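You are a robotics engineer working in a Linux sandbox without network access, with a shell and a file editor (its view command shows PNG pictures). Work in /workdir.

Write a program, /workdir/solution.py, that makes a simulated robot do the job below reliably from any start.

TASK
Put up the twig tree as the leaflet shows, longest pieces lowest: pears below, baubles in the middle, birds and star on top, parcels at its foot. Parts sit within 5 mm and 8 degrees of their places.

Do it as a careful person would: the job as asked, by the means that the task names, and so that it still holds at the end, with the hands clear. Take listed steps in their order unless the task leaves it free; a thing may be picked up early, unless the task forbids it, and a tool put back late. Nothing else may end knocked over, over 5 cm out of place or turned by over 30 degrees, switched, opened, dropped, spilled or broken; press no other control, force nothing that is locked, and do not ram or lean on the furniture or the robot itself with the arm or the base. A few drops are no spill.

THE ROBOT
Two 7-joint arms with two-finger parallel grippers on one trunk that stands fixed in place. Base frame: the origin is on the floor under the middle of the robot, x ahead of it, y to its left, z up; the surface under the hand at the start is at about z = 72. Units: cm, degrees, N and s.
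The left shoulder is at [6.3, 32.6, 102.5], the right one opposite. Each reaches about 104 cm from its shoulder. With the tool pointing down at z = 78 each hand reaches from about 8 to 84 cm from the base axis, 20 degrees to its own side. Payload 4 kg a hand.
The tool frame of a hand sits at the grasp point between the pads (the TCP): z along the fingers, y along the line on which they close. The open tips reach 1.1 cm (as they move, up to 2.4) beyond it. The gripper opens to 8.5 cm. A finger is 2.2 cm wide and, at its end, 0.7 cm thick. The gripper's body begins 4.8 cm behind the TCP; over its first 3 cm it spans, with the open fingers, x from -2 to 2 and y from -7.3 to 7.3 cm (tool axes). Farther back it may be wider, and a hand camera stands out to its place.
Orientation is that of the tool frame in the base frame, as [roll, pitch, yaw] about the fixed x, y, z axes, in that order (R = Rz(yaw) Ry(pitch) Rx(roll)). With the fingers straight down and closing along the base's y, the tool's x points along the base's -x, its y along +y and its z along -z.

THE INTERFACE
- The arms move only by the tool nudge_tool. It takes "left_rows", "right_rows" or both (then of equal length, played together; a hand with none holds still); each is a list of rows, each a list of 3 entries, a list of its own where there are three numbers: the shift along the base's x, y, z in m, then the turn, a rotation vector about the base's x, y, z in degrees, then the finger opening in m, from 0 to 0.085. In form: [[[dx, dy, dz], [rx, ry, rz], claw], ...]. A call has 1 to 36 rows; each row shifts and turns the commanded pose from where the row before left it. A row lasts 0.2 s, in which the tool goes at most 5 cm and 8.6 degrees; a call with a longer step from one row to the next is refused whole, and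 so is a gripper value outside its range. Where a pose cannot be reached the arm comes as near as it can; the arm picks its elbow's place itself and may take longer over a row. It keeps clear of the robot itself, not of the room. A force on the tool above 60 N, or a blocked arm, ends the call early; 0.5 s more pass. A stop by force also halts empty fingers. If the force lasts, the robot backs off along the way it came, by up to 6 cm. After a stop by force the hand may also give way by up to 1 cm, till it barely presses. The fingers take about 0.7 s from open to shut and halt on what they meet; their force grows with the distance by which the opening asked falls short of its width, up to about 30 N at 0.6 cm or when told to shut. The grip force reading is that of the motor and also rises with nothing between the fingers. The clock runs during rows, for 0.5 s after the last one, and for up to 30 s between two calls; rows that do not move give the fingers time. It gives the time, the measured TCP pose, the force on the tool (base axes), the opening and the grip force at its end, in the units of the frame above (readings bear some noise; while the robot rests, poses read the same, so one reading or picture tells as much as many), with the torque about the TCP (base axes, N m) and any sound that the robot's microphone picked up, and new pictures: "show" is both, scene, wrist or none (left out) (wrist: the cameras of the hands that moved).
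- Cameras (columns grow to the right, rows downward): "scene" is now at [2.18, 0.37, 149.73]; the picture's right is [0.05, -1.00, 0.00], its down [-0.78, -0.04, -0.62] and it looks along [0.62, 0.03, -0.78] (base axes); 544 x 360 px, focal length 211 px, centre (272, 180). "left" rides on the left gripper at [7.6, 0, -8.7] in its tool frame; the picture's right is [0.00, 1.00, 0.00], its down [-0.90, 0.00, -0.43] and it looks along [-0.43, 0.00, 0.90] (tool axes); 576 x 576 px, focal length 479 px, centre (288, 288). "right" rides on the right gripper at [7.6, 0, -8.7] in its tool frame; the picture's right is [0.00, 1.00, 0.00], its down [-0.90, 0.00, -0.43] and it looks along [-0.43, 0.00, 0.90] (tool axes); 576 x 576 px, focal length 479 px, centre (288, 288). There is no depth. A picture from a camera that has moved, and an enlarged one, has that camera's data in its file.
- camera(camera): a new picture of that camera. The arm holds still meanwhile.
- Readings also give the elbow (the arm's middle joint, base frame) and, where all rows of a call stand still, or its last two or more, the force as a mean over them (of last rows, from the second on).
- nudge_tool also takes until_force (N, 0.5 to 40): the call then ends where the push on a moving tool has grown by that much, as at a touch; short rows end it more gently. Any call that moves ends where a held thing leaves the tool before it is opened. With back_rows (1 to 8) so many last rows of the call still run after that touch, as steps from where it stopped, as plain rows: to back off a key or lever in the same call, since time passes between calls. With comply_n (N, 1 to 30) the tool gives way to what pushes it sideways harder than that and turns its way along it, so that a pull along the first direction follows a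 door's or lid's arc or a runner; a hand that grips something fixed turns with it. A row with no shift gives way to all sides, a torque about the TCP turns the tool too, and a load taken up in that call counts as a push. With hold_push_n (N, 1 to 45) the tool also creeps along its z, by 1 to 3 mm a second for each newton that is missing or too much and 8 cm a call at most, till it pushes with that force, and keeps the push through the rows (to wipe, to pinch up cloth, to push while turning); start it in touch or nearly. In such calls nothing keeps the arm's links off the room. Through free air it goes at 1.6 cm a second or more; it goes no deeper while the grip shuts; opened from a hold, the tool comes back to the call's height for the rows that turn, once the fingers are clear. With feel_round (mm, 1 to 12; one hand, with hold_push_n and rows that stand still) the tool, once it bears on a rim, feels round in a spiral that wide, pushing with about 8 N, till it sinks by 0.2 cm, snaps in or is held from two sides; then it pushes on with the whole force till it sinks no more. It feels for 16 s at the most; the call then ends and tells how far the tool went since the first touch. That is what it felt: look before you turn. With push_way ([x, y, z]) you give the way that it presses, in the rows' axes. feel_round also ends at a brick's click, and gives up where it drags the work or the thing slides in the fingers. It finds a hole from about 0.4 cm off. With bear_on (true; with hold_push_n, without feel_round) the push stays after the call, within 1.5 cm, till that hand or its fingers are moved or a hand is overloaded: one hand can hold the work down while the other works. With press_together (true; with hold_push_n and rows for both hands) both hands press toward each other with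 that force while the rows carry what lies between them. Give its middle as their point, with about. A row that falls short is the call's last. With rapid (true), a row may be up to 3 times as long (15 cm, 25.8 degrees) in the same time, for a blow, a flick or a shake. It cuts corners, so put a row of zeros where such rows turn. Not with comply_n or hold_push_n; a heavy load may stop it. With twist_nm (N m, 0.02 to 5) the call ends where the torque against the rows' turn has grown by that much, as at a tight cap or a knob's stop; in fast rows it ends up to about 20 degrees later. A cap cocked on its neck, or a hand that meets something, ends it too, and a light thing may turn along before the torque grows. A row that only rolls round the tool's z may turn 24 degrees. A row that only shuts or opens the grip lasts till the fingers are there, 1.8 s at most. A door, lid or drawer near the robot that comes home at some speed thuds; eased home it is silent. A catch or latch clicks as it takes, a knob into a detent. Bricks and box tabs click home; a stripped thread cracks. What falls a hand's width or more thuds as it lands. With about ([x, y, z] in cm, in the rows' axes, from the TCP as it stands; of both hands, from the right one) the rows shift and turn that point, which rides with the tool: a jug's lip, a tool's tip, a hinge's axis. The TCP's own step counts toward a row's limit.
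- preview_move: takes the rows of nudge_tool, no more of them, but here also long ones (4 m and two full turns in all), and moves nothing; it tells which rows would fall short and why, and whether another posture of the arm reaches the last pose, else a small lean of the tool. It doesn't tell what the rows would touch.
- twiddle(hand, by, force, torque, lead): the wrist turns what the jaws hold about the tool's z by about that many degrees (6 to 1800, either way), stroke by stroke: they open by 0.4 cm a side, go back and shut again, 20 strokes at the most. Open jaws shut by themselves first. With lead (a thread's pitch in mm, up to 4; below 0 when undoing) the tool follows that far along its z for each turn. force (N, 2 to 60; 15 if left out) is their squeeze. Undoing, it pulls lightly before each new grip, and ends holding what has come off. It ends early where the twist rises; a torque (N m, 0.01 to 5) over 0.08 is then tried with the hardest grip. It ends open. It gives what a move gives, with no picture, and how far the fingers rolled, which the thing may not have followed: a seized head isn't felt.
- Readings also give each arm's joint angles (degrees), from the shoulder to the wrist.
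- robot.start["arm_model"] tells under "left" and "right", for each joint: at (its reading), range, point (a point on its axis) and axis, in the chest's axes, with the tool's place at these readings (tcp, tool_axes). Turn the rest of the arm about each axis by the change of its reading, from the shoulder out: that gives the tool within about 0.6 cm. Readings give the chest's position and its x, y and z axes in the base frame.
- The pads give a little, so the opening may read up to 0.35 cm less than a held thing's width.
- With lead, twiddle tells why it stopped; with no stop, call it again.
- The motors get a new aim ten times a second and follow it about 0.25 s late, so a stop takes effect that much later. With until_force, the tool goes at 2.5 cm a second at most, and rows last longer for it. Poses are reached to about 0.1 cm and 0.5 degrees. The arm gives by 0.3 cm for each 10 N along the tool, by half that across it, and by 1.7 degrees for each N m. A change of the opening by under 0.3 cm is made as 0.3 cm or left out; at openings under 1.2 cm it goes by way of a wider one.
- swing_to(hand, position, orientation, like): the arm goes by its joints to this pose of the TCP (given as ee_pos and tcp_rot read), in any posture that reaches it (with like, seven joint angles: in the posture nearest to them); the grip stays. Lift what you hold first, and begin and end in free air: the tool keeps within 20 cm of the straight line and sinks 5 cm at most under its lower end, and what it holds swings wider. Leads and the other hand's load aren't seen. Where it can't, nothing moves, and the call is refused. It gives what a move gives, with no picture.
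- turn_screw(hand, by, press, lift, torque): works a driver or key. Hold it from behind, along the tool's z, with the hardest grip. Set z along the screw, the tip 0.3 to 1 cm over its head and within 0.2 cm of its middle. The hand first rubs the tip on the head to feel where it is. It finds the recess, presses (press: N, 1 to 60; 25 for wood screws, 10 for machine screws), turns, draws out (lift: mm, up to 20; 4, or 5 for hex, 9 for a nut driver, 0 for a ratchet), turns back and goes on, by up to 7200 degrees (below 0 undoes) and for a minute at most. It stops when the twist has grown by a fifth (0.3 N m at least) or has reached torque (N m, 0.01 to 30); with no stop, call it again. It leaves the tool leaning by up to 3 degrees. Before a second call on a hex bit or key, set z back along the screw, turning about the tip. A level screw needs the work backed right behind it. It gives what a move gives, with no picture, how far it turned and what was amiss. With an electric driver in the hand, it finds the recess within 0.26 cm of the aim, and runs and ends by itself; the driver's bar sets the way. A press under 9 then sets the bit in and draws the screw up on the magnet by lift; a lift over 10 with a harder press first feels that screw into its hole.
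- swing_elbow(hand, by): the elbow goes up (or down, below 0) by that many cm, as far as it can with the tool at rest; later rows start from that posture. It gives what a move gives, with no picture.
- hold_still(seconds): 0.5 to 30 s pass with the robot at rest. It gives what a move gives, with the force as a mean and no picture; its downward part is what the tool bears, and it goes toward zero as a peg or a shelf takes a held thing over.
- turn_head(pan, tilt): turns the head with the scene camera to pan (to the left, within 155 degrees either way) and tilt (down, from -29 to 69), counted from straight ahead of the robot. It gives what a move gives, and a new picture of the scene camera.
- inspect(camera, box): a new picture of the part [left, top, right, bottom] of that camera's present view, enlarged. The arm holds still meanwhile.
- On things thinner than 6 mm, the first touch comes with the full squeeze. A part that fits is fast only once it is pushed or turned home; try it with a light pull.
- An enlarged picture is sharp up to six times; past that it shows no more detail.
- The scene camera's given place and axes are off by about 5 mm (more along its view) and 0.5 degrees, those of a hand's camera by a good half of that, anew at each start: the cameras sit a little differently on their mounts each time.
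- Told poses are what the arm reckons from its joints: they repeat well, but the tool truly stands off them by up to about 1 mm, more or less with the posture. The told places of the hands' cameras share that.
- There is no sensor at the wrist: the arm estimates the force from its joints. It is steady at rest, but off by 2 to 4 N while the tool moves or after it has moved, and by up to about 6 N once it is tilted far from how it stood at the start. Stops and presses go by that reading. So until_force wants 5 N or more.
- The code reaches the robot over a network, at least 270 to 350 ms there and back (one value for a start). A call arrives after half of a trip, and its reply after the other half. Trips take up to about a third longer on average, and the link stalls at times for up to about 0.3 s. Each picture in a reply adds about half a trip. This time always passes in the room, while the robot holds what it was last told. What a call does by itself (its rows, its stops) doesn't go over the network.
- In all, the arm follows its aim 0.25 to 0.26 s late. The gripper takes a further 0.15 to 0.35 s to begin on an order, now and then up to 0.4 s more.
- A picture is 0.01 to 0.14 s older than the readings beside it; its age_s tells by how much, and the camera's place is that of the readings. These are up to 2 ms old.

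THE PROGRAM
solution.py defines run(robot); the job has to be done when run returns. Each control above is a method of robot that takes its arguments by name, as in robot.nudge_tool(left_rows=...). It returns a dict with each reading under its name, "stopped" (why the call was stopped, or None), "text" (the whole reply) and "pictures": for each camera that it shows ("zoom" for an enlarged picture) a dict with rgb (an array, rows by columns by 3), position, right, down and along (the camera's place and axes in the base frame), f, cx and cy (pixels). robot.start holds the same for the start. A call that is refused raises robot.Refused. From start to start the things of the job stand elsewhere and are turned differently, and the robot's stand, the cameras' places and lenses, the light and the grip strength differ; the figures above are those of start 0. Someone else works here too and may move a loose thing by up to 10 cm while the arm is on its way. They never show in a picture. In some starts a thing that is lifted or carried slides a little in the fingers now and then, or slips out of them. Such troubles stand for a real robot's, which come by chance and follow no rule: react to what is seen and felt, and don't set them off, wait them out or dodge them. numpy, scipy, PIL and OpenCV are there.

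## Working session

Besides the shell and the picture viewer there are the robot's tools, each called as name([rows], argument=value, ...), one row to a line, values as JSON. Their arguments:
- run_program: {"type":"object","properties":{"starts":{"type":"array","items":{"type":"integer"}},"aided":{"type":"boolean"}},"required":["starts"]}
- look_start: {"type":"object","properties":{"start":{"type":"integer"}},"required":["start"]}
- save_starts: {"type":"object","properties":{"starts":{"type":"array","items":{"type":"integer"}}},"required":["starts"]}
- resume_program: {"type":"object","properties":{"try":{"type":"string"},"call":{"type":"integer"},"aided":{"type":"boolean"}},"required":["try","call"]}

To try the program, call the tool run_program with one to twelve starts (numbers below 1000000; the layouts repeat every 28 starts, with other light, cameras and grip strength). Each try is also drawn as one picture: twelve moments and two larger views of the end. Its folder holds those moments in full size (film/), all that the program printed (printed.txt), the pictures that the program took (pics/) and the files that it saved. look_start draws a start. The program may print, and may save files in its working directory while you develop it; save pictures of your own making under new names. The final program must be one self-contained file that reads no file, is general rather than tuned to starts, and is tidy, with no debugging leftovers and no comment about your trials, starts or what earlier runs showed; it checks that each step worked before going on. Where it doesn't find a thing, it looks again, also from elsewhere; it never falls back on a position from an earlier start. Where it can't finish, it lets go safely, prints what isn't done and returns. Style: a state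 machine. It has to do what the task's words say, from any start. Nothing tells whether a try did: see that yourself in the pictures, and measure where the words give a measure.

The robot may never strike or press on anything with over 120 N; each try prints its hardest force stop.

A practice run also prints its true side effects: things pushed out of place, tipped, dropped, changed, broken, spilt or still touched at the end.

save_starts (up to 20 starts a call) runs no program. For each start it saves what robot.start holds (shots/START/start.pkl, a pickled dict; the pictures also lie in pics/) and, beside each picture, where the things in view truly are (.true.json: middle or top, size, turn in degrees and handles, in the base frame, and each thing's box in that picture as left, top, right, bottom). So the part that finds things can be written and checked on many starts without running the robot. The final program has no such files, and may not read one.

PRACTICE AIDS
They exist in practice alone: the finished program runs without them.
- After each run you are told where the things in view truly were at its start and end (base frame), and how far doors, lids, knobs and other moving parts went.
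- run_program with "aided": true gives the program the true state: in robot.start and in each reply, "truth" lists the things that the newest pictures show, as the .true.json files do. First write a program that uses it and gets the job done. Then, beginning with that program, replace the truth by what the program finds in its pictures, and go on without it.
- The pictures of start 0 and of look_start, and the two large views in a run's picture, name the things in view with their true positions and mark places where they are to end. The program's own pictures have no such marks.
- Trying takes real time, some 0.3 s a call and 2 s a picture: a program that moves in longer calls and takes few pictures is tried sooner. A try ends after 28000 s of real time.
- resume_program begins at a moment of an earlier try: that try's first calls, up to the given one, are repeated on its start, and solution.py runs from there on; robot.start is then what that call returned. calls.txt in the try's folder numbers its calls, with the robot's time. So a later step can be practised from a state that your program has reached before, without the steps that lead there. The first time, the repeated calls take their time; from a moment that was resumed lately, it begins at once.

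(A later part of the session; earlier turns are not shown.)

```bash
cd /workdir; cat src/h_plan.py
```

```text
# ---------------------------------------------------------------------------
# Choosing holds, meeting places, viewpoints and free spots. Costs are in no unit; inf means "not possible".
# ---------------------------------------------------------------------------

STANDOFF, LIFT, BASE_RADIUS = 7.0, 4.5, 8.2


def ranked(costs, surcharge, limit=1500):
    """Yields (cost, index), the cheapest first. The slow surcharge is worked out only where it may matter."""
    waiting = []
    for k in np.argsort(costs)[:min(limit, np.isfinite(costs).sum())]:
        while waiting and waiting[0][0] <= costs[k]:
            yield heapq.heappop(waiting)
        total = costs[k] + surcharge(k)
        if np.isfinite(total):
            heapq.heappush(waiting, (total, k))
    yield from sorted(waiting)


def shortfall(room, least, plenty, weight):
    """The cost of having less than plenty of room."""
    return np.where(room < least, np.inf, weight * np.maximum(plenty - room, 0) / (plenty - least))


def poise(arm, tools):
    """The cost of the arm's posture at these poses and a little way back from them."""
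    ease = np.minimum(arm.ease(tools), arm.ease(backed(tools, STANDOFF)))
    tilt = np.degrees(np.arccos(np.clip(-tools[..., 2, 2], -1, 1)))
    across = arm.side * backed(tools, WRIST_TO_TCP / 2)[..., 1, 3]
    return shortfall(ease, 1, 18, 2.0) + (tilt / 50) ** 2 + shortfall(across, -42, -12, 1.5)


def arm_crowding(arm, tools, clutter):
    return shortfall(min(clutter.arm_room(arm.spine(joints)) for joints in arm.postures(tools)), 1.5, 4, 1.0)


class Berths:
    """How an arm can have its hand on a thing in a given place, by each of some holds."""

    def __init__(self, arm, kind, place, holds, clutter, dislike):
        self.arm, self.kind, self.place, self.holds, self.clutter, self._best = arm, kind, place, holds, clutter, {}
        self.tools = place @ kind.twins @ np.array([hold.tool for hold in holds])[:, None]
        self.costs = np.zeros(self.tools.shape[:2])
        sizes = np.array([(hold.width, hold.gape) for hold in holds])
        spots = (place @ kind.twins @ np.array([(*hold.spot, 1) for hold in holds])[:, None, :, None])[..., :3, 0]
        for size in np.unique(sizes, axis=0):
            group = (sizes == size).all(1)
            self.tools[group] = lifted_clear(self.tools[group], *size, TABLE + 0.15)
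            self.costs[group] = shortfall(cover(self.tools[group], spots[group], size[0]), 0.12, 0.6, 2.0)
        possible = np.isfinite(self.costs)
        self.costs[possible] += poise(arm, self.tools[possible]) + dislike(arm, self.tools[possible])
        self.bounds = self.costs.min(1)

    def crowding(self, tool, hold):
        cost, hand = 0.0, gripper(hold.gape)
        for passed, weight in ((tool, 0.8), (backed(tool, 1), 1.0), (backed(tool, 3), 0.5), (shifted(tool, LIFT / 2 * EZ), 0.5),
                               (shifted(tool, LIFT * EZ), 0.5), (backed(tool, STANDOFF), 0.5)):
            cost += shortfall(self.clutter.room(hand, passed, table=False), 0.12, 0.8, weight)
            if np.isinf(cost):
                return cost
        return cost + arm_crowding(self.arm, [tool, backed(tool, STANDOFF)], self.clutter)

    def best(self, k):
        """The least cost for a hold, and the hold as it then is in the place's frame."""
        if k not in self._best:
            options = ranked(self.costs[k], lambda twin: self.crowding(self.tools[k, twin], self.holds[k]))
            cost, twin = next(options, (np.inf, 0))
            hold = self.holds[k].seen_from(self.kind.twins[twin])
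            self._best[k] = cost, hold._replace(tool=inv(self.place) @ self.tools[k, twin])
        return self._best[k]


def good_holds(*berths):
    """Yields (cost, index) of the holds that serve at all of these berths, the best first."""
    def surcharge(k):
        extra = 0.0
        for berth in berths:
            extra += berth.best(k)[0] - berth.bounds[k] if np.isfinite(extra) else 0
        return extra

    return ranked(sum(berth.bounds for berth in berths) + [hold.cost for hold in berths[0].holds], surcharge)


class Pick(NamedTuple):
    cost: float
    arm: Arm = None
    thing: Thing = None
    hold: Hold = None


class Exchange(NamedTuple):
    """A hand-over: the holds of the giver and of the taker, and the thing's pose as they meet."""

    cost: float
    given: Hold = None
    taken: Hold = None
    place: np.ndarray = None


NO_PICK = Pick(np.inf)


def cheapest(options):
    return min(options, key=lambda option: option.cost, default=NO_PICK)


def off_line(points, a, b):
    """How far these points lie from the stretch between a and b, seen from above."""
    points, a, b = points[..., :2], a[:2], b[:2]
    along = np.clip((points - a) @ (b - a) / max((b - a) @ (b - a), 1e-9), 0, 1)
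    return np.linalg.norm(points - a - along[..., None] * (b - a), axis=-1)


class Planner:
    """Weighs the ways to do things in a scene. It dislikes the hand poses that have led to trouble."""

    def __init__(self, scene, arms):
        self.scene, self.arms, self.failed = scene, arms, []

    def dislike(self, arm, tools):
        cost = np.zeros(tools.shape[:-2])
        for failed_arm, tool in self.failed:
            if failed_arm is arm:
                near = np.linalg.norm(tools[..., :3, 3] - tool[:3, 3], axis=-1) < 8
                cost += 1.5 * near * ((tools[..., :3, :3] * tool[:3, :3]).sum((-1, -2)) > 2.8)
        return cost

    def berths(self, arm, kind, place, holds, clutter):
        return Berths(arm, kind, place, holds, clutter, self.dislike)

    def picks(self, arm, thing, holds, clutter, *further):
        """Yields the ways to pick a thing up by holds that also serve at the further berths."""
        start = self.berths(arm, thing.kind, thing.pose, holds, clutter)
        for cost, k in good_holds(start, *further):
            yield Pick(cost, arm, thing, start.best(k)[1])

    def any_pick(self, thing, more=()):
        clutter = self.scene.clutter([thing], more)
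        return cheapest(next(self.picks(arm, thing, thing.kind.holds, clutter), NO_PICK) for arm in self.arms)

    def pick_for(self, thing, step, more=()):
        """The best way to pick a thing up for a step: to seat it with the same hand, or else to hand it over."""
        kind, clutter = thing.kind, self.scene.clutter([thing], more)
        seats = {arm: self.berths(arm, kind, step.place, kind.firm_holds, clutter) for arm in self.arms}
        options = [next(self.picks(arm, thing, kind.firm_holds, clutter, seats[arm]), NO_PICK) for arm in self.arms]
        for arm in self.arms:
            if cheapest(options).cost > 5:
                picks = itertools.islice(self.picks(arm, thing, kind.holds, clutter), 60)
                found = self.exchange(arm, kind, [pick.hold._replace(cost=pick.cost) for pick in picks],
                                      seats[arm.other], clutter)
                options.append(Pick(found.cost + 1, arm, thing, found.given))
        return cheapest(options)

    def berth(self, arm, place, more=()):
        """The cost of bringing what the arm holds to a place, and its hold as it then is in that place's frame."""
        return self.berths(arm, arm.load.kind, place, [arm.hold], self.scene.clutter(more=more)).best(0)

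    def handing(self, arm, step):
        """The best way to hand what the arm holds to the other, for a step."""
        clutter = self.scene.clutter()
        seat = self.berths(arm.other, step.kind, step.place, step.kind.firm_holds, clutter)
        return self.exchange(arm, step.kind, [arm.hold._replace(cost=0)], seat, clutter)

    def exchange(self, giver, kind, givens, seat, clutter):
        """The best hand-over from one of the given holds to one that serves at the seat."""
        @functools.cache
        def giving_hand(k):
            return Clutter([(apply(givens[k].tool, gripper(givens[k].width + 0.6).skin(0.6)), 0.0)], free=True)

        def closeness(index):
            k, taken = pairs[index]
            rooms = (giving_hand(k).room(gripper(taken.gape), backed(taken.tool, by)) for by in (0, 2, 4))
            return shortfall(min(rooms), 0.2, 0.8, 1.5)

        takens = [seat.holds[k].seen_from(twin)._replace(cost=cost)
                  for cost, k in itertools.islice(good_holds(seat), 80 if givens else 0) for twin in kind.twins]
        pairs = [(k, taken) for k, given in enumerate(givens) for taken in takens
                 if given.tool[:3, 2] @ taken.tool[:3, 2] < 0.45]
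        costs = np.array([givens[k].cost + taken.cost for k, taken in pairs])
        options = [Exchange(np.inf)]
        for cost, index in itertools.islice(ranked(costs, closeness, 500), 10):
            given, taken = givens[pairs[index][0]], pairs[index][1]
            extra, place = self.meeting(giver, given, taken, clutter)
            options.append(Exchange(cost + extra / 2, given, taken, place))
            if extra < 3:
                break
        return cheapest(options)

    def meeting(self, giver, given, taken, clutter):
        """The cost and the pose of the best place for a thing between two hands with these holds."""
        def crowding(k):
            spines = [arm.spine(arm.postures(tools[k])) for arm, tools, _ in hands]
            cost = shortfall(cdist(*spines).min(), 16, 22, 1.0)
            for arm, tools, hold in hands:
                passed = [tools[k], backed(tools[k], STANDOFF)]
                cost += arm_crowding(arm, passed, clutter)
                cost += shortfall(min(clutter.room(gripper(hold.gape), tool) for tool in passed), 2.9, 3, 0)
            return cost

        spots = np.random.default_rng(0).uniform((36, -25, 86), (58, 25, 104), (6000, 3))
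        giving = np.tile(np.eye(4), (len(spots), 1, 1))
        giving[:, :3, :3], giving[:, :3, 3] = all_turns(len(spots)), spots
        giving = giving[giving[:, 1, 2] * giver.side < 0]
        hands = [(giver, giving, given), (giver.other, giving @ inv(given.tool) @ taken.tool, taken)]
        costs = sum(poise(arm, tools) + self.dislike(arm, tools) for arm, tools, _ in hands)
        costs += 0.04 * (giving[:, 2, 3] - 86) + shortfall(hands[1][1][:, 1, 2] * giver.side, 0, 0.3, 0.5)
        cost, k = next(ranked(costs, crowding, 200), (np.inf, 0))
        return cost, giving[k] @ inv(given.tool)

    def viewpoints(self, arm, points, eyes, costs):
        """Yields the tool's poses that show these points from one of the eyes, which have these costs; best first."""
        def surcharge(k):
            cost = shortfall(clutter.room(gripper(arm.width), tools[k]), 2.0, 3.0, 1.0) + arm_crowding(arm, [tools[k]], clutter)
            if np.isinf(cost):
                return cost
            return cost + shortfall(1 - hidden_from(cameras[k, :3, 3], points, solids).mean(), 0.3, 1.0, 4.0)

        clutter = self.scene.clutter(more=arm.other.clouds())
        solids = self.scene.solids() + arm.other.masks()
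        rolls = np.array([yawed(roll) for roll in range(0, 360, 30)])
        cameras = np.array([pose(eye, frame(points.mean(0) - eye, EZ + 0.01 * EX)) for eye in eyes])
        cameras = (cameras[:, None] @ rolls).reshape(-1, 4, 4)
        tools = cameras @ inv(CAMERA)
        costs = np.repeat(costs, len(rolls)) + shortfall(arm.ease(tools), 6, 25, 1.5) + self.dislike(arm, tools)
        costs += 0.01 * np.linalg.norm(tools[:, :3, 3] - arm.tool[:3, 3], axis=1)
        costs += 0.15 * (3 - (tools[:, :3, :3] * arm.tool[:3, :3]).sum((1, 2)))
        return (tools[k] for _, k in ranked(costs, surcharge, 500))

    def in_the_way(self, site):
        """The things that the base would run into on its way to a site."""
        start = self.scene.base.pose[:3, 3]
        found = []
        for thing in self.scene.things:
            points = thing.cloud[0]
            passed, now = off_line(points, start, site), off_line(points, start, start)
            if thing not in self.scene.tree and ((passed < BASE_RADIUS + 1) & (passed < now - 0.1)).any():
                found.append(thing)
        return found

    def site(self, stuck):
        """Where to build: within easy reach of both arms, and with little to clear away. `stuck` parts must stay."""
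        def clearing(k):
            things = self.in_the_way(sites[k])
            if any(thing.kind.flat or thing in stuck for thing in things):
                return np.inf
            near = [thing for thing in self.scene.things if thing not in things + self.scene.tree
                    and off_line(thing.cloud[0], sites[k], sites[k]).min() < BASE_RADIUS + 3]
            return len(things) + 0.4 * len(near)

        moves = np.array([(x, y, 0) for x in range(-26, 1, 2) for y in range(-16, 17, 2)], float)
        sites = self.scene.base.pose[:3, 3] + moves
        reach = np.max([np.linalg.norm(sites[:, :2] - arm.shoulder[:2], axis=1) for arm in self.arms], axis=0)
        costs = 0.45 * np.maximum(reach - 62, 0) + moves.any(1) + 0.03 * np.linalg.norm(moves, axis=1)
        costs[moves.any(1) & (sites[:, 0] < 44)] = np.inf
        return sites[next(ranked(costs, clearing))[1]]

    def haul(self, site):
        """The best hold to draw the base to a site by. Far out, the arm bears its weight only with the hand slanted."""
        base, clutter = self.scene.base, self.scene.clutter(self.scene.tree)
        options = []
        for arm in self.arms:
            wrists = [apply(base.pose @ hold.tool, (0, 0, -WRIST_TO_TCP)) for hold in BASE.holds]
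            strains = np.maximum(np.linalg.norm(wrists - arm.shoulder, axis=1) - 52, 0) / 6
            holds = [hold._replace(cost=hold.cost + strain) for hold, strain in zip(BASE.holds, strains)]
            way = [self.berths(arm, BASE, shifted(base.pose, share * (site - base.pose[:3, 3])), holds, clutter)
                   for share in (0.33, 0.67, 1.0)]
            options.append(next(self.picks(arm, base, holds, clutter, *way), NO_PICK))
        return cheapest(options)

    def free_spots(self, arm, site):
        """Yields free spots on the table for what the arm holds, well apart; the handiest first."""
        scene, radius = self.scene, arm.load.kind.shape.radius
        spots = np.array([(x, y, TABLE) for x in range(34, 69, 2) for y in range(-50, 51, 2)], float)
        others = np.vstack([thing.cloud[0][::3, :2] for thing in scene.things])
        free = np.minimum(cdist(spots[:, :2], others).min(1), table_margin(scene.table, spots) - 4) - radius
        aside = off_line(spots, scene.base.pose[:3, 3], site) - BASE_RADIUS - radius
        costs = shortfall(free, 1.5, 5, 2.0) + shortfall(aside, 3, 10, 1.5) + shortfall(spots[:, 1] * arm.side, -30, 10, 1.3)
        costs += 0.08 * np.abs(spots[:, 0] - 46) + 0.01 * np.linalg.norm(spots - arm.load.centre, axis=1)
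        while np.isfinite(costs.min()):
            spot = spots[costs.argmin()]
            yield spot
            costs[np.linalg.norm(spots - spot, axis=1) < 12] = np.inf

    def resting_place(self, arm, site):
        """The hold and the place on the table for what the arm holds: a steady one from where it will be easy to use,
        or else one with the hand straight down."""
        def laid(rest, spot):
            place = shifted(rest, -apply(rest, kind.shape.centre))
            return shifted(place, spot + (0.03 - apply(place, kind.shape.points)[:, 2].min()) * EZ)

        def later_cost(place):
            return min((self.pick_for(Thing(kind, place), step, to_come).cost for step in steps), default=0)

        kind = arm.load.kind
        steps = [step for step in self.scene.steps if step.kind is kind and not step.part]
        to_come = self.scene.clouds_to_come(steps[0].stage - 1) if steps else []
        for rests in (kind.rests + [arm.load.pose] * (not arm.load.upright), [pose(rot=DOWN) @ inv(arm.hold.tool)]):
            best = (np.inf, None, None)
            for spot in itertools.islice(self.free_spots(arm, site), 4):
                places = [laid(yawed(yaw) @ rest, spot) for rest in rests for yaw in range(0, 360, 30)]
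                options = sorted((self.berth(arm, place) + (place,) for place in places), key=lambda option: option[0])
                for cost, hold, place in options[:14]:
                    if np.isfinite(cost) and best[0] > 4:
                        best = min(best, (cost / 3 + min(later_cost(place), 50), hold, place), key=lambda option: option[0])
                if best[0] < 9:
                    break
            if best[1]:
                return best[1:]
        raise Trouble(f"there is no free place for the {kind.name}")
```

```bash
cd /workdir; cat src/j_job.py; cat src/g_scene.py; for s in 1 24 14; do echo == $s; tail -12 runs/015_start$s/out.txt | cut -c1-220; done
```

```text
# ---------------------------------------------------------------------------
# The job, as a state machine.
# ---------------------------------------------------------------------------

State = enum.Enum("State", "SURVEY CHOOSE MAKE_ROOM MOVE_BASE PICK_UP CARRY HAND_OVER SEAT VERIFY PUT_DOWN "
                           "RECOVER LOOK_AGAIN INSPECT FINISH DONE")
MOST_TROUBLES, MOST_STATES, MOST_SURVEYS, MOST_SHIFTS = 40, 700, 4, 3
AWKWARD = 8.5


class Job:
    """Each state is a method that does its part and returns the next state. Trouble leads to RECOVER."""

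    def __init__(self, robot):
        self.worker = Worker(robot)
        self.scene, self.planner, self.arms = self.worker.scene, self.worker.planner, self.worker.arms
        self.site = self.pick = self.step = self.exchange = self.trouble = self.suspect = None
        self.placed, self.views = None, []
        self.room_made = self.inspected = False
        self.stuck = []
        self.troubles = self.surveys = self.hauls = self.fumbles = 0
        self.shifts = collections.Counter()

    def run(self):
        state = State.SURVEY
        for count in itertools.count():
            if state is State.DONE:
                return
            if self.troubles > MOST_TROUBLES or count > MOST_STATES:
                state = State.FINISH
            DEV.log("==", state.name, self.step.kind.name if self.step else "")  #D
            try:
                state = getattr(self, state.name.lower())()
            except Trouble as trouble:
                DEV.log("!! TROUBLE", trouble)  #D
                self.trouble, state = trouble, State.RECOVER

    @property
    def holder(self):
        return next((arm for arm in self.arms if arm.load), None)

    def survey(self):
        """Looks over the whole table."""
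        if self.surveys >= MOST_SURVEYS:
            return State.FINISH
        self.surveys += 1
        views = self.worker.calibrate() if self.scene.table is None else self.worker.survey_views(self.surveys - 1)
        self.worker.take_stock(views, *self.scene.table)
        return State.CHOOSE

    def choose(self):
        """Picks the next step of the leaflet and the part for it."""
        scene = self.scene
        if self.holder:
            return State.CARRY
        if not scene.base or self.surveys == 1 and self.worker.missing(PARTS + RACKS + [LEAFLET]) and not self.room_made:
            return State.SURVEY
        if not self.room_made:
            return State.MAKE_ROOM
        scene.claim()
        steps = scene.open_steps()
        if not steps:
            return State.FINISH if self.inspected else State.INSPECT
        options = [(self.planner.pick_for(part, step), step, part) for step in steps for part in scene.loose if part.kind is step.kind]
        if not options:
            return State.SURVEY
        self.pick, self.step, _ = min(options, key=lambda option: option[0].cost)
        DEV.log("options", [round(float(o[0].cost), 1) for o in options])  #D
        if self.pick.cost < AWKWARD:
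            return State.PICK_UP
        parts = [part for _, _, part in options]
        shift = cheapest(self.planner.any_pick(part) for part in set(parts) if self.shifts[part.kind] < 2 * MOST_SHIFTS)
        if np.isfinite(self.pick.cost) and (np.isinf(shift.cost) or self.pick.thing in self.shifts):
            return State.PICK_UP
        if np.isinf(shift.cost):
            near = [thing for thing in scene.loose for part in parts
                    if thing is not part and cdist(thing.cloud[0], part.cloud[0]).min() < 8]
            shift = cheapest(self.planner.any_pick(thing) for thing in near if not self.shifts[thing])
        if np.isinf(shift.cost):
            self.suspect = parts[0].centre
            raise Trouble(f"the {parts[0].kind.name} cannot be gripped where it lies")
        return self.shift(shift)

    def shift(self, pick):
        self.pick, self.step = pick, None
        return State.PICK_UP

    def make_room(self):
        """Clears the way for the base to a site within easy reach, and takes away what the tree would shut in."""
        scene, planner = self.scene, self.planner
        self.site = planner.site(self.stuck) if self.hauls < 3 else scene.base.pose[:3, 3]
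        DEV.log("site", self.site, scene.base.pose[:3, 3])  #D
        if np.linalg.norm(self.site - scene.base.pose[:3, 3]) > 1:
            in_the_way = planner.in_the_way(self.site)
            if not in_the_way:
                return State.MOVE_BASE
            pick = cheapest(planner.any_pick(part) for part in in_the_way if self.shifts[part] < 2)
            if np.isfinite(pick.cost):
                return self.shift(pick)
            self.stuck += in_the_way
            return State.MAKE_ROOM
        for part in scene.loose:
            to_come = scene.clouds_to_come(max(step.stage for step in scene.steps if step.kind is part.kind))
            later = planner.any_pick(part, to_come).cost
            if later > 3 and self.shifts[part] < 2:
                pick = planner.any_pick(part)
                if pick.cost < later - 2:
                    return self.shift(pick)
        self.room_made = True
        return State.CHOOSE

    def move_base(self):
        pick = self.planner.haul(self.site)
        self.hauls += 1
        DEV.log("haul", pick.cost, pick.arm and pick.arm.name)  #D
        if np.isfinite(pick.cost) and self.worker.take(pick):
            self.worker.draw_base(pick.arm, self.site)
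        return State.CHOOSE

    def pick_up(self):
        DEV.log("pick", self.pick.thing.kind.name, self.pick.thing.pose[:3, 3], round(float(self.pick.cost), 1), self.pick.arm.name, self.pick.hold.width, self.pick.hold.gape, (self.pick.thing.pose @ self.pick.hold.tool)[:3, 2])  #D
        if not self.worker.take(self.pick):
            return State.CHOOSE
        self.worker.lift(self.pick.arm)
        self.fumbles = 0
        return State.CARRY

    def carry(self):
        """Decides where the held part goes: to its place, to the other hand, or back onto the table."""
        arm = self.holder
        if not self.step or self.fumbles > 3 or self.step not in self.scene.open_steps():
            return State.PUT_DOWN
        cost, hold = self.planner.berth(arm, self.step.place) if arm.hold.firm else (np.inf, None)
        if np.isfinite(cost):
            arm.hold = hold
            return State.SEAT
        self.exchange = self.planner.handing(arm, self.step)
        return State.HAND_OVER if np.isfinite(self.exchange.cost) else State.PUT_DOWN

    def hand_over(self):
        self.fumbles += 1
        self.worker.hand_over(self.holder, self.exchange)
        return State.CARRY

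    def seat(self):
        self.fumbles += 1
        self.placed, self.inspected = self.holder.load, False
        self.views = self.worker.seat(self.holder, self.step)
        return State.VERIFY

    def verify(self):
        if not self.worker.sits_right(self.placed, self.step, self.views):
            raise Astray(self.placed)
        self.step.part = self.placed
        return State.CHOOSE

    def put_down(self):
        self.shifts.update([self.holder.load, self.holder.load.kind])
        self.worker.put_down(self.holder, self.site)
        return State.CHOOSE

    def recover(self):
        """Frees the hands, and works out what has to be looked for."""
        worker, astray = self.worker, getattr(self.trouble, "thing", None)
        self.troubles += 1
        if astray:
            self.suspect = astray.centre
        for arm in self.arms:
            if arm.load:
                arm.grip(0)
            if arm.load and not arm.holds_on():
                self.suspect, arm.load = arm.tool[:3, 3], None
        if worker.aim:
            self.planner.failed.append(worker.aim)
            worker.back_off(worker.aim[0])
        if astray and len(self.scene.tree) > 1 and astray in self.scene.tree + [self.placed]:
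            return State.INSPECT
        return State.CHOOSE if self.suspect is None else State.LOOK_AGAIN

    def look_again(self):
        """Looks closely at a part of the table, and then at the tree if it stands near."""
        centre, self.suspect = np.r_[self.suspect[:2], TABLE + 1], None
        if self.holder:
            self.worker.park(self.holder)
        self.worker.take_stock(self.worker.views_around(centre), centre[:2] - 16, centre[:2] + 16)
        near_tree = self.scene.base and np.linalg.norm(self.scene.base.centre - centre) < 16
        return State.INSPECT if near_tree and len(self.scene.tree) > 4 else State.CHOOSE

    def inspect(self):
        self.suspect = None
        if self.holder:
            self.worker.park(self.holder)
        self.worker.inspect_tree()
        self.inspected = True
        return State.CHOOSE

    def finish(self):
        """Puts down what is still held, takes the hands away and tells what is not done."""
        for arm in self.arms:
            for _ in range(3):
                try:
                    if arm.load and arm.holds_on():
                        self.worker.put_down(arm, self.site)
                    self.worker.park(arm)
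                    break
                except Trouble as trouble:
                    self.planner.failed.append(self.worker.aim)
                    print(f"The {arm.name} arm is not yet clear: {trouble}.")
        undone = [step.kind.name for step in self.scene.steps if not step.part]
        print(f"Not in place: {', '.join(undone)}." if undone else "The tree is up.")
        return State.DONE


def run(robot):
    Job(robot).run()
# ---------------------------------------------------------------------------
# What is known about the table.
# ---------------------------------------------------------------------------

PARTS = [step.kind for step in leaflet_steps()[1:]]
UNSURVEYED = np.array(list(itertools.product(range(28, 108, 4), (-67, 67), range(74, 102, 4))), float)


class Thing:
    """A thing: its kind, its pose, and how well the pictures bear that out. While it is held, its pose is stale."""

    def __init__(self, kind, place, merit=0.0, upright=False):
        self.kind, self.pose, self.merit, self.upright = kind, place, merit, upright

    @property
    def solid(self):
        return self.kind.shape, self.pose

    @property
    def centre(self):
        return apply(self.pose, self.kind.shape.centre)

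    @property
    def cloud(self):
        spacing, pad = (1.4, 0.6) if self.kind is LEAFLET else (0.7, 0.05) if self.kind.flat else (0.45, 0.05)
        return apply(self.pose, self.kind.shape.skin(spacing)), pad

    def overlaps(self, other):
        if np.linalg.norm(self.centre - other.centre) > self.kind.shape.radius + other.kind.shape.radius:
            return False
        return any((a.kind.shape.heights(apply(inv(a.pose) @ b.pose, b.kind.probes)) < 0).mean() > 0.2
                   for a, b in ((self, other), (other, self)))

    def settle(self):
        """Sets it on the table top, or down into the holder, if it seems to be about there."""
        above = apply(self.pose, self.kind.shape.firm_points)[:, 2].min() - TABLE
        if self.upright and abs(self.pose[2, 3] - RACK_TOP) < 0.25:
            self.pose = shifted(self.pose, (RACK_TOP - self.pose[2, 3]) * EZ)
        elif above < 0.3:
            self.pose = shifted(self.pose, -above * EZ)


class Scene:
    """The things that rest on the table, and the steps with the parts that have been seated."""

    def __init__(self):
        self.table, self.things, self.steps = None, [], leaflet_steps()

    @property
    def base(self):
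        return self.steps[0].part

    @property
    def tree(self):
        return [step.part for step in self.steps if step.part]

    @property
    def loose(self):
        return [thing for thing in self.things if not thing.kind.flat and thing not in self.tree]

    def add(self, things):
        for thing in things:
            thing.settle()
            self.things.append(thing)
            if thing.kind is BASE:
                self.steps[0].part = thing

    def open_steps(self):
        """The steps that may be taken next."""
        waiting = [step for step in self.steps if not step.part]
        return [step for step in waiting if step.stage == waiting[0].stage]

    def claim(self):
        """Counts the parts that are found to sit in a place as seated there."""
        for step, part in itertools.product(self.steps[1:], self.loose):
            if not step.part and step.parent.part and part.kind is step.kind and step.takes(part.pose):
                step.part = part

    def solids(self, without=()):
        return [thing.solid for thing in self.things if thing not in without]

    def clutter(self, without=(), more=()):
        return Clutter([thing.cloud for thing in self.things if thing not in without] + [(UNSURVEYED, 0.0), *more])

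    def clouds_to_come(self, stage):
        """The parts that are not yet on the tree, but will be before this stage is over."""
        return [Thing(step.kind, step.place).cloud for step in self.steps if not step.part and step.stage <= stage]

    def move_tree(self, motion):
        for part in self.tree:
            part.pose = motion @ part.pose
== 1
[237 505s r663 c87] loc 0.1s | medium branch v84:0.83/137 v83:0.80/128 v81:0.82/130 v82:0.84/120 [-.03 .00 -.03 0.1 0.1 0.1]
[237 505s r663 c87] loc 0.1s | medium trunk piece v87:0.71/211 v86:0.81/210 v76:0.75/98 v88:0.72/77 [-.03 -.01 -.01 -0.0 0.0 0.2]
[237 505s r664 c87] loc 0.1s | short branch v81:0.68/151 v82:0.76/133 v77:0.71/123 v87:0.77/129 [-.00 .00 .02 0.4 0.1 -0.3]
[237 505s r666 c89] loc 1.3s | medium branch v93:0.65/144 v83:0.58/155 v92:0.68/143 v82:0.54/146 [-.00 -.01 .02 0.3 0.4 0.7]
[237 505s r666 c89] loc 0.1s | long branch v76:0.73/72 v79:0.66/53 v78:0.84/44 v77:0.95/24 [-.02 .01 .05 -0.7 1.1 -0.2]
[237 505s r668 c90] loc 1.3s | short branch v81:0.61/140 v82:0.60/138 v78:0.64/142 v77:0.62/133 [-.01 -.03 .03 -0.4 0.3 0.4]
[237 505s r670 c91] loc 0.8s | long branch v76:0.66/133 v78:0.47/94 v77:0.52/104 [.02 -.01 -.05 -0.3 -0.0 -0.1]
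[237 505s r674 c93] found [] of 1
[237 505s r674 c93] == CHOOSE red parcel
[237 505s r674 c93] == SURVEY red parcel
[237 505s r674 c93] == FINISH red parcel
[238 521s r687 c93] drive right 34 (0.24552950255652076, 0.30011622218274403) [-73.7  13.5 -47.7  97.6   6.7  66.  -65.2] 13
== 24
[254 538s r736 c100] loc 0.1s | short branch v90:0.78/143 v89:0.77/145 v88:0.76/158 v85:0.87/138 [.03 .03 -.05 0.4 -0.2 0.2]
[254 538s r736 c100] loc 0.9s | long branch v100:0.75/130 v90:0.75/121 v101:0.56/73 v91:0.68/66 [.04 -.02 -.02 0.3 -0.6 0.4]
[254 538s r737 c100] loc 0.1s | medium branch v85:0.73/130 v86:0.71/130 v84:0.80/131 [-.01 .01 -.04 0.1 -0.2 -0.6]
[254 538s r737 c101] loc 0.1s | short branch v88:0.74/146 v89:0.70/147 v86:0.80/150 v87:0.80/146 [-.02 .03 -.01 -0.0 0.2 -0.7]
[254 538s r737 c101] loc 0.1s | medium branch v92:0.80/134 v93:0.75/143 v90:0.85/138 v89:0.83/129 [-.02 .01 -.01 0.0 0.1 0.0]
[254 538s r737 c101] loc 0.0s | long branch v84:0.73/127 v94:0.73/55 [.03 .01 -.04 0.5 -0.6 0.1]
[254 538s r737 c101] loc 0.1s | long trunk piece v101:0.71/199 v99:0.84/197 v100:0.86/195 v102:0.84/153 [-.01 -.01 -.04 0.1 -0.0 -0.2]
[254 538s r740 c103] found [] of 3
[254 538s r740 c103] == CHOOSE white parcel
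[254 538s r740 c103] == SURVEY white parcel
[254 538s r740 c103] == FINISH white parcel
[255 552s r752 c103] drive right 34 (0.1930904862781643, 0.24487764059020772) [-75.2  14.2 -49.5  97.7   7.6  66.  -65.3] 14
== 14
[270 593s r810 c121] loc 1.1s | medium trunk piece v99:0.60/207 v98:0.72/187 v100:0.70/95 v88:0.74/103 [-.02 -.01 -.06 0.1 -0.1 -0.1]
[270 593s r811 c121] loc 0.1s | medium branch v96:0.79/127 v93:0.76/125 v90:0.73/134 v95:0.79/119 [-.02 .02 .03 -0.2 0.2 -0.0]
[270 593s r811 c121] loc 0.1s | medium branch v97:0.68/128 v96:0.70/122 v92:0.71/126 v93:0.67/88 [-.02 -.02 -.02 0.1 -0.1 0.1]
[270 593s r812 c122] loc 1.3s | short branch v93:0.61/144 v92:0.65/139 v91:0.69/139 v90:0.63/120 [-.03 .10 -.01 0.7 0.2 -0.8]
[270 593s r813 c123] loc 1.1s | long branch v93:0.64/125 v94:0.59/134 v90:0.65/129 v89:0.61/129 [-.02 .01 .03 -0.1 0.3 -0.0]
[270 593s r815 c124] loc 1.0s | long branch v90:0.58/124 v89:0.63/134 v88:0.65/123 v93:0.82/53 [-.00 -.02 -.01 -0.2 -0.4 -0.0]
[270 593s r816 c125] loc 0.6s | short branch v90:0.61/143 v91:0.63/142 [-.01 .00 -.01 -0.0 -0.3 -0.6]
[270 593s r819 c127] found [] of 2
[270 593s r819 c127] == CHOOSE purple parcel
[270 593s r819 c127] == SURVEY purple parcel
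[270 593s r819 c127] == FINISH purple parcel
[271 612s r833 c127] drive right 34 (0.2964668631828047, 0.30011621177518605) [-71.8  13.2 -45.3  97.4   6.1  66.4 -64.2] 12
```

```bash
cd /workdir; for s in 1 24 14; do echo == $s; grep -v "loc \|drive\|grip" runs/015_start$s/out.txt | cut -c1-230 | head -70; done
```

```text
== 1
[0 0s r0 c4] == SURVEY 
[4 8s r8 c4] fingers 0.895883321762085 7
[7 13s r13 c4] fingers 0.9460241198539734 1
[60 107s r132 c17] found [('leaflet', np.float64(0.46), array([80.07,  5.1 , 71.9 ]))] of 1
[60 107s r202 c46] found [('bird', np.float64(0.95), array([ 59.34, -30.58,  71.97])), ('bauble', np.float64(0.94), array([ 67.32, -24.36,  71.96])), ('bird', np.float64(0.93), array([ 46.48, -19.21,  71.96])), ('star', np.float64
[60 107s r202 c46] == CHOOSE 
[60 107s r202 c46] == SURVEY 
[113 236s r331 c56] found [] of 1
[113 236s r331 c56] == CHOOSE 
[113 236s r331 c56] == MAKE_ROOM 
[113 236s r331 c56] site [43.    7.25 71.87] [43.    7.25 71.87]
[113 236s r335 c59] == CHOOSE 
[113 236s r336 c60] options [0.2, 0.0]
[113 236s r336 c60] == PICK_UP purple parcel
[113 236s r336 c60] pick purple parcel [ 53.33 -23.01  71.9 ] 0.0 right 2.4 3.8 [ 0.  0. -1.]
[118 258s r354 c60] == CARRY purple parcel
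[118 258s r354 c60] == SEAT purple parcel
[126 272s r372 c60] hover [-0.07  0.02  0.22  0.33 -0.07  0.45]
[127 276s r376 c60] push None [-0.02 -0.08 -0.   -0.14 -0.14 -0.16] [-0.6  1.7  2.9]
[133 280s r386 c61] == VERIFY purple parcel
[133 280s r387 c61] SITS purple parcel [ 0.   -0.09  0.   -0.52 -0.49 -0.67]
[133 280s r387 c61] == CHOOSE purple parcel
[133 280s r387 c61] options [0.2]
[133 280s r387 c61] == PICK_UP red parcel
[133 280s r387 c61] pick red parcel [ 52.18 -31.65  72.  ] 0.2 right 2.4 3.8 [ 0.  0. -1.]
[138 294s r400 c61] == CARRY red parcel
[138 294s r400 c61] == SEAT red parcel
[144 303s r418 c62] hover [-0.09  0.05  0.11  0.33 -0.08 -0.  ]
[145 307s r421 c62] push None [ 0.05  0.02  0.05 -0.09 -0.18 -0.05] [-0.7 -0.5  3.1]
[151 312s r432 c62] == VERIFY red parcel
[151 312s r432 c62] SITS red parcel [ 0.06  0.    0.01 -0.51 -0.35 -0.29]
[151 312s r432 c62] == CHOOSE red parcel
[151 312s r432 c62] == SURVEY red parcel
[188 401s r545 c80] found [] of 1
[188 401s r545 c80] == CHOOSE red parcel
[188 401s r545 c80] == SURVEY red parcel
[237 505s r674 c93] found [] of 1
[237 505s r674 c93] == CHOOSE red parcel
[237 505s r674 c93] == SURVEY red parcel
[237 505s r674 c93] == FINISH red parcel
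== 24
[0 0s r0 c4] == SURVEY 
[4 8s r10 c4] fingers 0.9479989409446716 1
[7 12s r14 c4] fingers 0.94748455286026 1
[60 102s r130 c16] found [('leaflet', np.float64(0.41), array([79.16,  2.07, 72.02]))] of 1
[60 102s r201 c47] found [('bauble', np.float64(0.97), array([ 63.17, -30.37,  71.92])), ('bird', np.float64(0.9), array([ 57.2 , -30.02,  71.95])), ('bird', np.float64(0.88), array([ 62.12, -25.35,  71.96])), ('medium trunk piece
[60 102s r201 c47] == CHOOSE 
[60 102s r201 c47] == SURVEY 
[113 232s r343 c64] found [('long trunk piece', np.float64(0.84), array([ 66.87, -15.51,  74.03]))] of 4
[113 232s r343 c64] == CHOOSE 
[113 232s r343 c64] == MAKE_ROOM 
[113 232s r343 c64] site [51.66 -0.18 71.89] [51.66 -0.18 71.89]
[113 232s r347 c66] == CHOOSE 
[113 232s r347 c67] options [0.3, 0.0]
[113 232s r347 c67] == PICK_UP purple parcel
[113 232s r347 c67] pick purple parcel [ 43.21 -24.49  71.89] 0.0 right 2.4 3.8 [ 0. -0. -1.]
[119 266s r381 c67] == CARRY purple parcel
[119 266s r381 c67] == SEAT purple parcel
[125 277s r401 c70] hover [-0.1   0.05  0.19  0.37  0.77 -0.22]
[126 284s r409 c70] push None [-0.03 -0.05 -0.07 -0.14 -0.1  -0.14] [-0.3 -1.8  2.7]
[132 291s r424 c73] == VERIFY purple parcel
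[132 291s r428 c76] SITS purple parcel [-0.02 -0.07  0.01 -0.47  0.26  0.27]
[132 291s r428 c76] == CHOOSE purple parcel
[132 291s r428 c76] options [1.0]
[132 291s r428 c76] == PICK_UP white parcel
[132 291s r428 c76] pick white parcel [ 37.38 -28.94  72.4 ] 1.0 left 2.4 3.8 [-0.09 -0.25 -0.96]
[141 320s r452 c77] == CARRY white parcel
[141 320s r452 c77] == SEAT white parcel
[148 333s r472 c78] hover [-0.04 -0.01  0.07  0.07 -0.11 -0.2 ]
[149 336s r475 c78] push None [-0.06  0.03 -0.02  0.13  0.03  0.33] [-0.8  0.2  1.9]
[155 341s r484 c78] == VERIFY white parcel
[155 341s r485 c78] SITS white parcel [-0.08  0.03  0.01  0.12  0.6   0.56]
[155 341s r485 c78] == CHOOSE white parcel
[155 341s r485 c78] == SURVEY white parcel
[206 431s r604 c91] found [] of 3
[206 431s r604 c91] == CHOOSE white parcel
[206 431s r604 c91] == SURVEY white parcel
[254 538s r740 c103] found [] of 3
[254 538s r740 c103] == CHOOSE white parcel
[254 538s r740 c103] == SURVEY white parcel
[254 538s r740 c103] == FINISH white parcel
== 14
[0 0s r0 c4] == SURVEY 
[4 9s r7 c4] fingers 0.8885143399238586 1
[7 13s r11 c4] fingers 0.9112136363983154 1
[60 101s r129 c17] found [('leaflet', np.float64(0.48), array([85.13,  5.05, 72.07]))] of 1
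[60 101s r195 c45] found [('bauble', np.float64(1.0), array([ 72.84, -25.37,  71.96])), ('bauble', np.float64(0.98), array([ 86.98, -31.89,  71.98])), ('bird', np.float64(0.95), array([ 53.94, -28.93,  71.97])), ('bird', np.float6
[60 101s r195 c45] == CHOOSE 
[60 101s r195 c45] == SURVEY 
[113 228s r317 c57] found [] of 2
[113 228s r317 c57] == CHOOSE 
[113 228s r317 c57] == MAKE_ROOM 
[113 228s r317 c57] site [54.4   4.05 71.93] [72.4   6.05 71.93]
[113 228s r318 c58] == PICK_UP 
[113 228s r318 c58] pick short branch [57.29 -1.46 72.78] 0.5 left 0.7 2.0999999999999996 [ 0.07 -0.14 -0.99]
[118 252s r338 c58] == CARRY 
[118 252s r338 c58] == PUT_DOWN 
[123 292s r432 c92] == CHOOSE 
[123 292s r432 c92] == MAKE_ROOM 
[123 292s r432 c92] site [54.4   4.05 71.93] [72.4   6.05 71.93]
[123 292s r432 c92] == MOVE_BASE 
[123 292s r433 c93] haul 2.1114959416612122 left
[131 316s r462 c93] == CHOOSE 
[131 316s r462 c93] == MAKE_ROOM 
[131 316s r462 c93] site [55.47  3.91 71.96] [55.47  3.91 71.96]
[131 316s r465 c96] == CHOOSE 
[131 316s r465 c96] options [0.0, 0.0]
[131 316s r465 c96] == PICK_UP white parcel
[131 316s r465 c96] pick white parcel [ 45.13 -19.77  71.9 ] 0.0 right 2.4 3.8 [ 0.  0. -1.]
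[136 331s r481 c96] == CARRY white parcel
[136 331s r482 c96] == SEAT white parcel
[144 346s r507 c96] hover [-0.02  0.01  0.13 -0.42 -0.34  0.01]
[145 350s r511 c96] push None [-0.02  0.02  0.01  0.03 -0.36  0.11] [-1.2 -0.4  5. ]
[151 355s r522 c98] == VERIFY white parcel
[151 355s r523 c98] SITS white parcel [-0.    0.05  0.01 -0.07 -0.22  0.01]
[151 355s r523 c98] == CHOOSE white parcel
[151 355s r523 c99] options [0.0]
[151 355s r523 c99] == PICK_UP purple parcel
[151 355s r523 c99] pick purple parcel [ 64.33 -25.36  71.96] 0.0 right 2.4 3.8 [ 0.  0. -1.]
[157 370s r534 c99] == CARRY purple parcel
[157 370s r535 c99] == SEAT purple parcel
[164 387s r559 c99] hover [-0.1  -0.04  0.15 -0.07 -0.41 -0.  ]
[165 391s r562 c99] push None [ 0.03 -0.02 -0.   -0.13 -0.02  0.02] [-0.1  0.3  3.1]
[171 395s r572 c100] == VERIFY purple parcel
[171 395s r572 c100] SITS purple parcel [ 0.04  0.02  0.01  0.13 -0.64  0.73]
[171 395s r572 c100] == CHOOSE purple parcel
[171 395s r572 c100] == SURVEY purple parcel
[222 490s r691 c112] found [] of 2
[222 490s r691 c112] == CHOOSE purple parcel
[222 490s r691 c112] == SURVEY purple parcel
[270 593s r819 c127] found [] of 2
[270 593s r819 c127] == CHOOSE purple parcel
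[270 593s r819 c127] == SURVEY purple parcel
[270 593s r819 c127] == FINISH purple parcel
```

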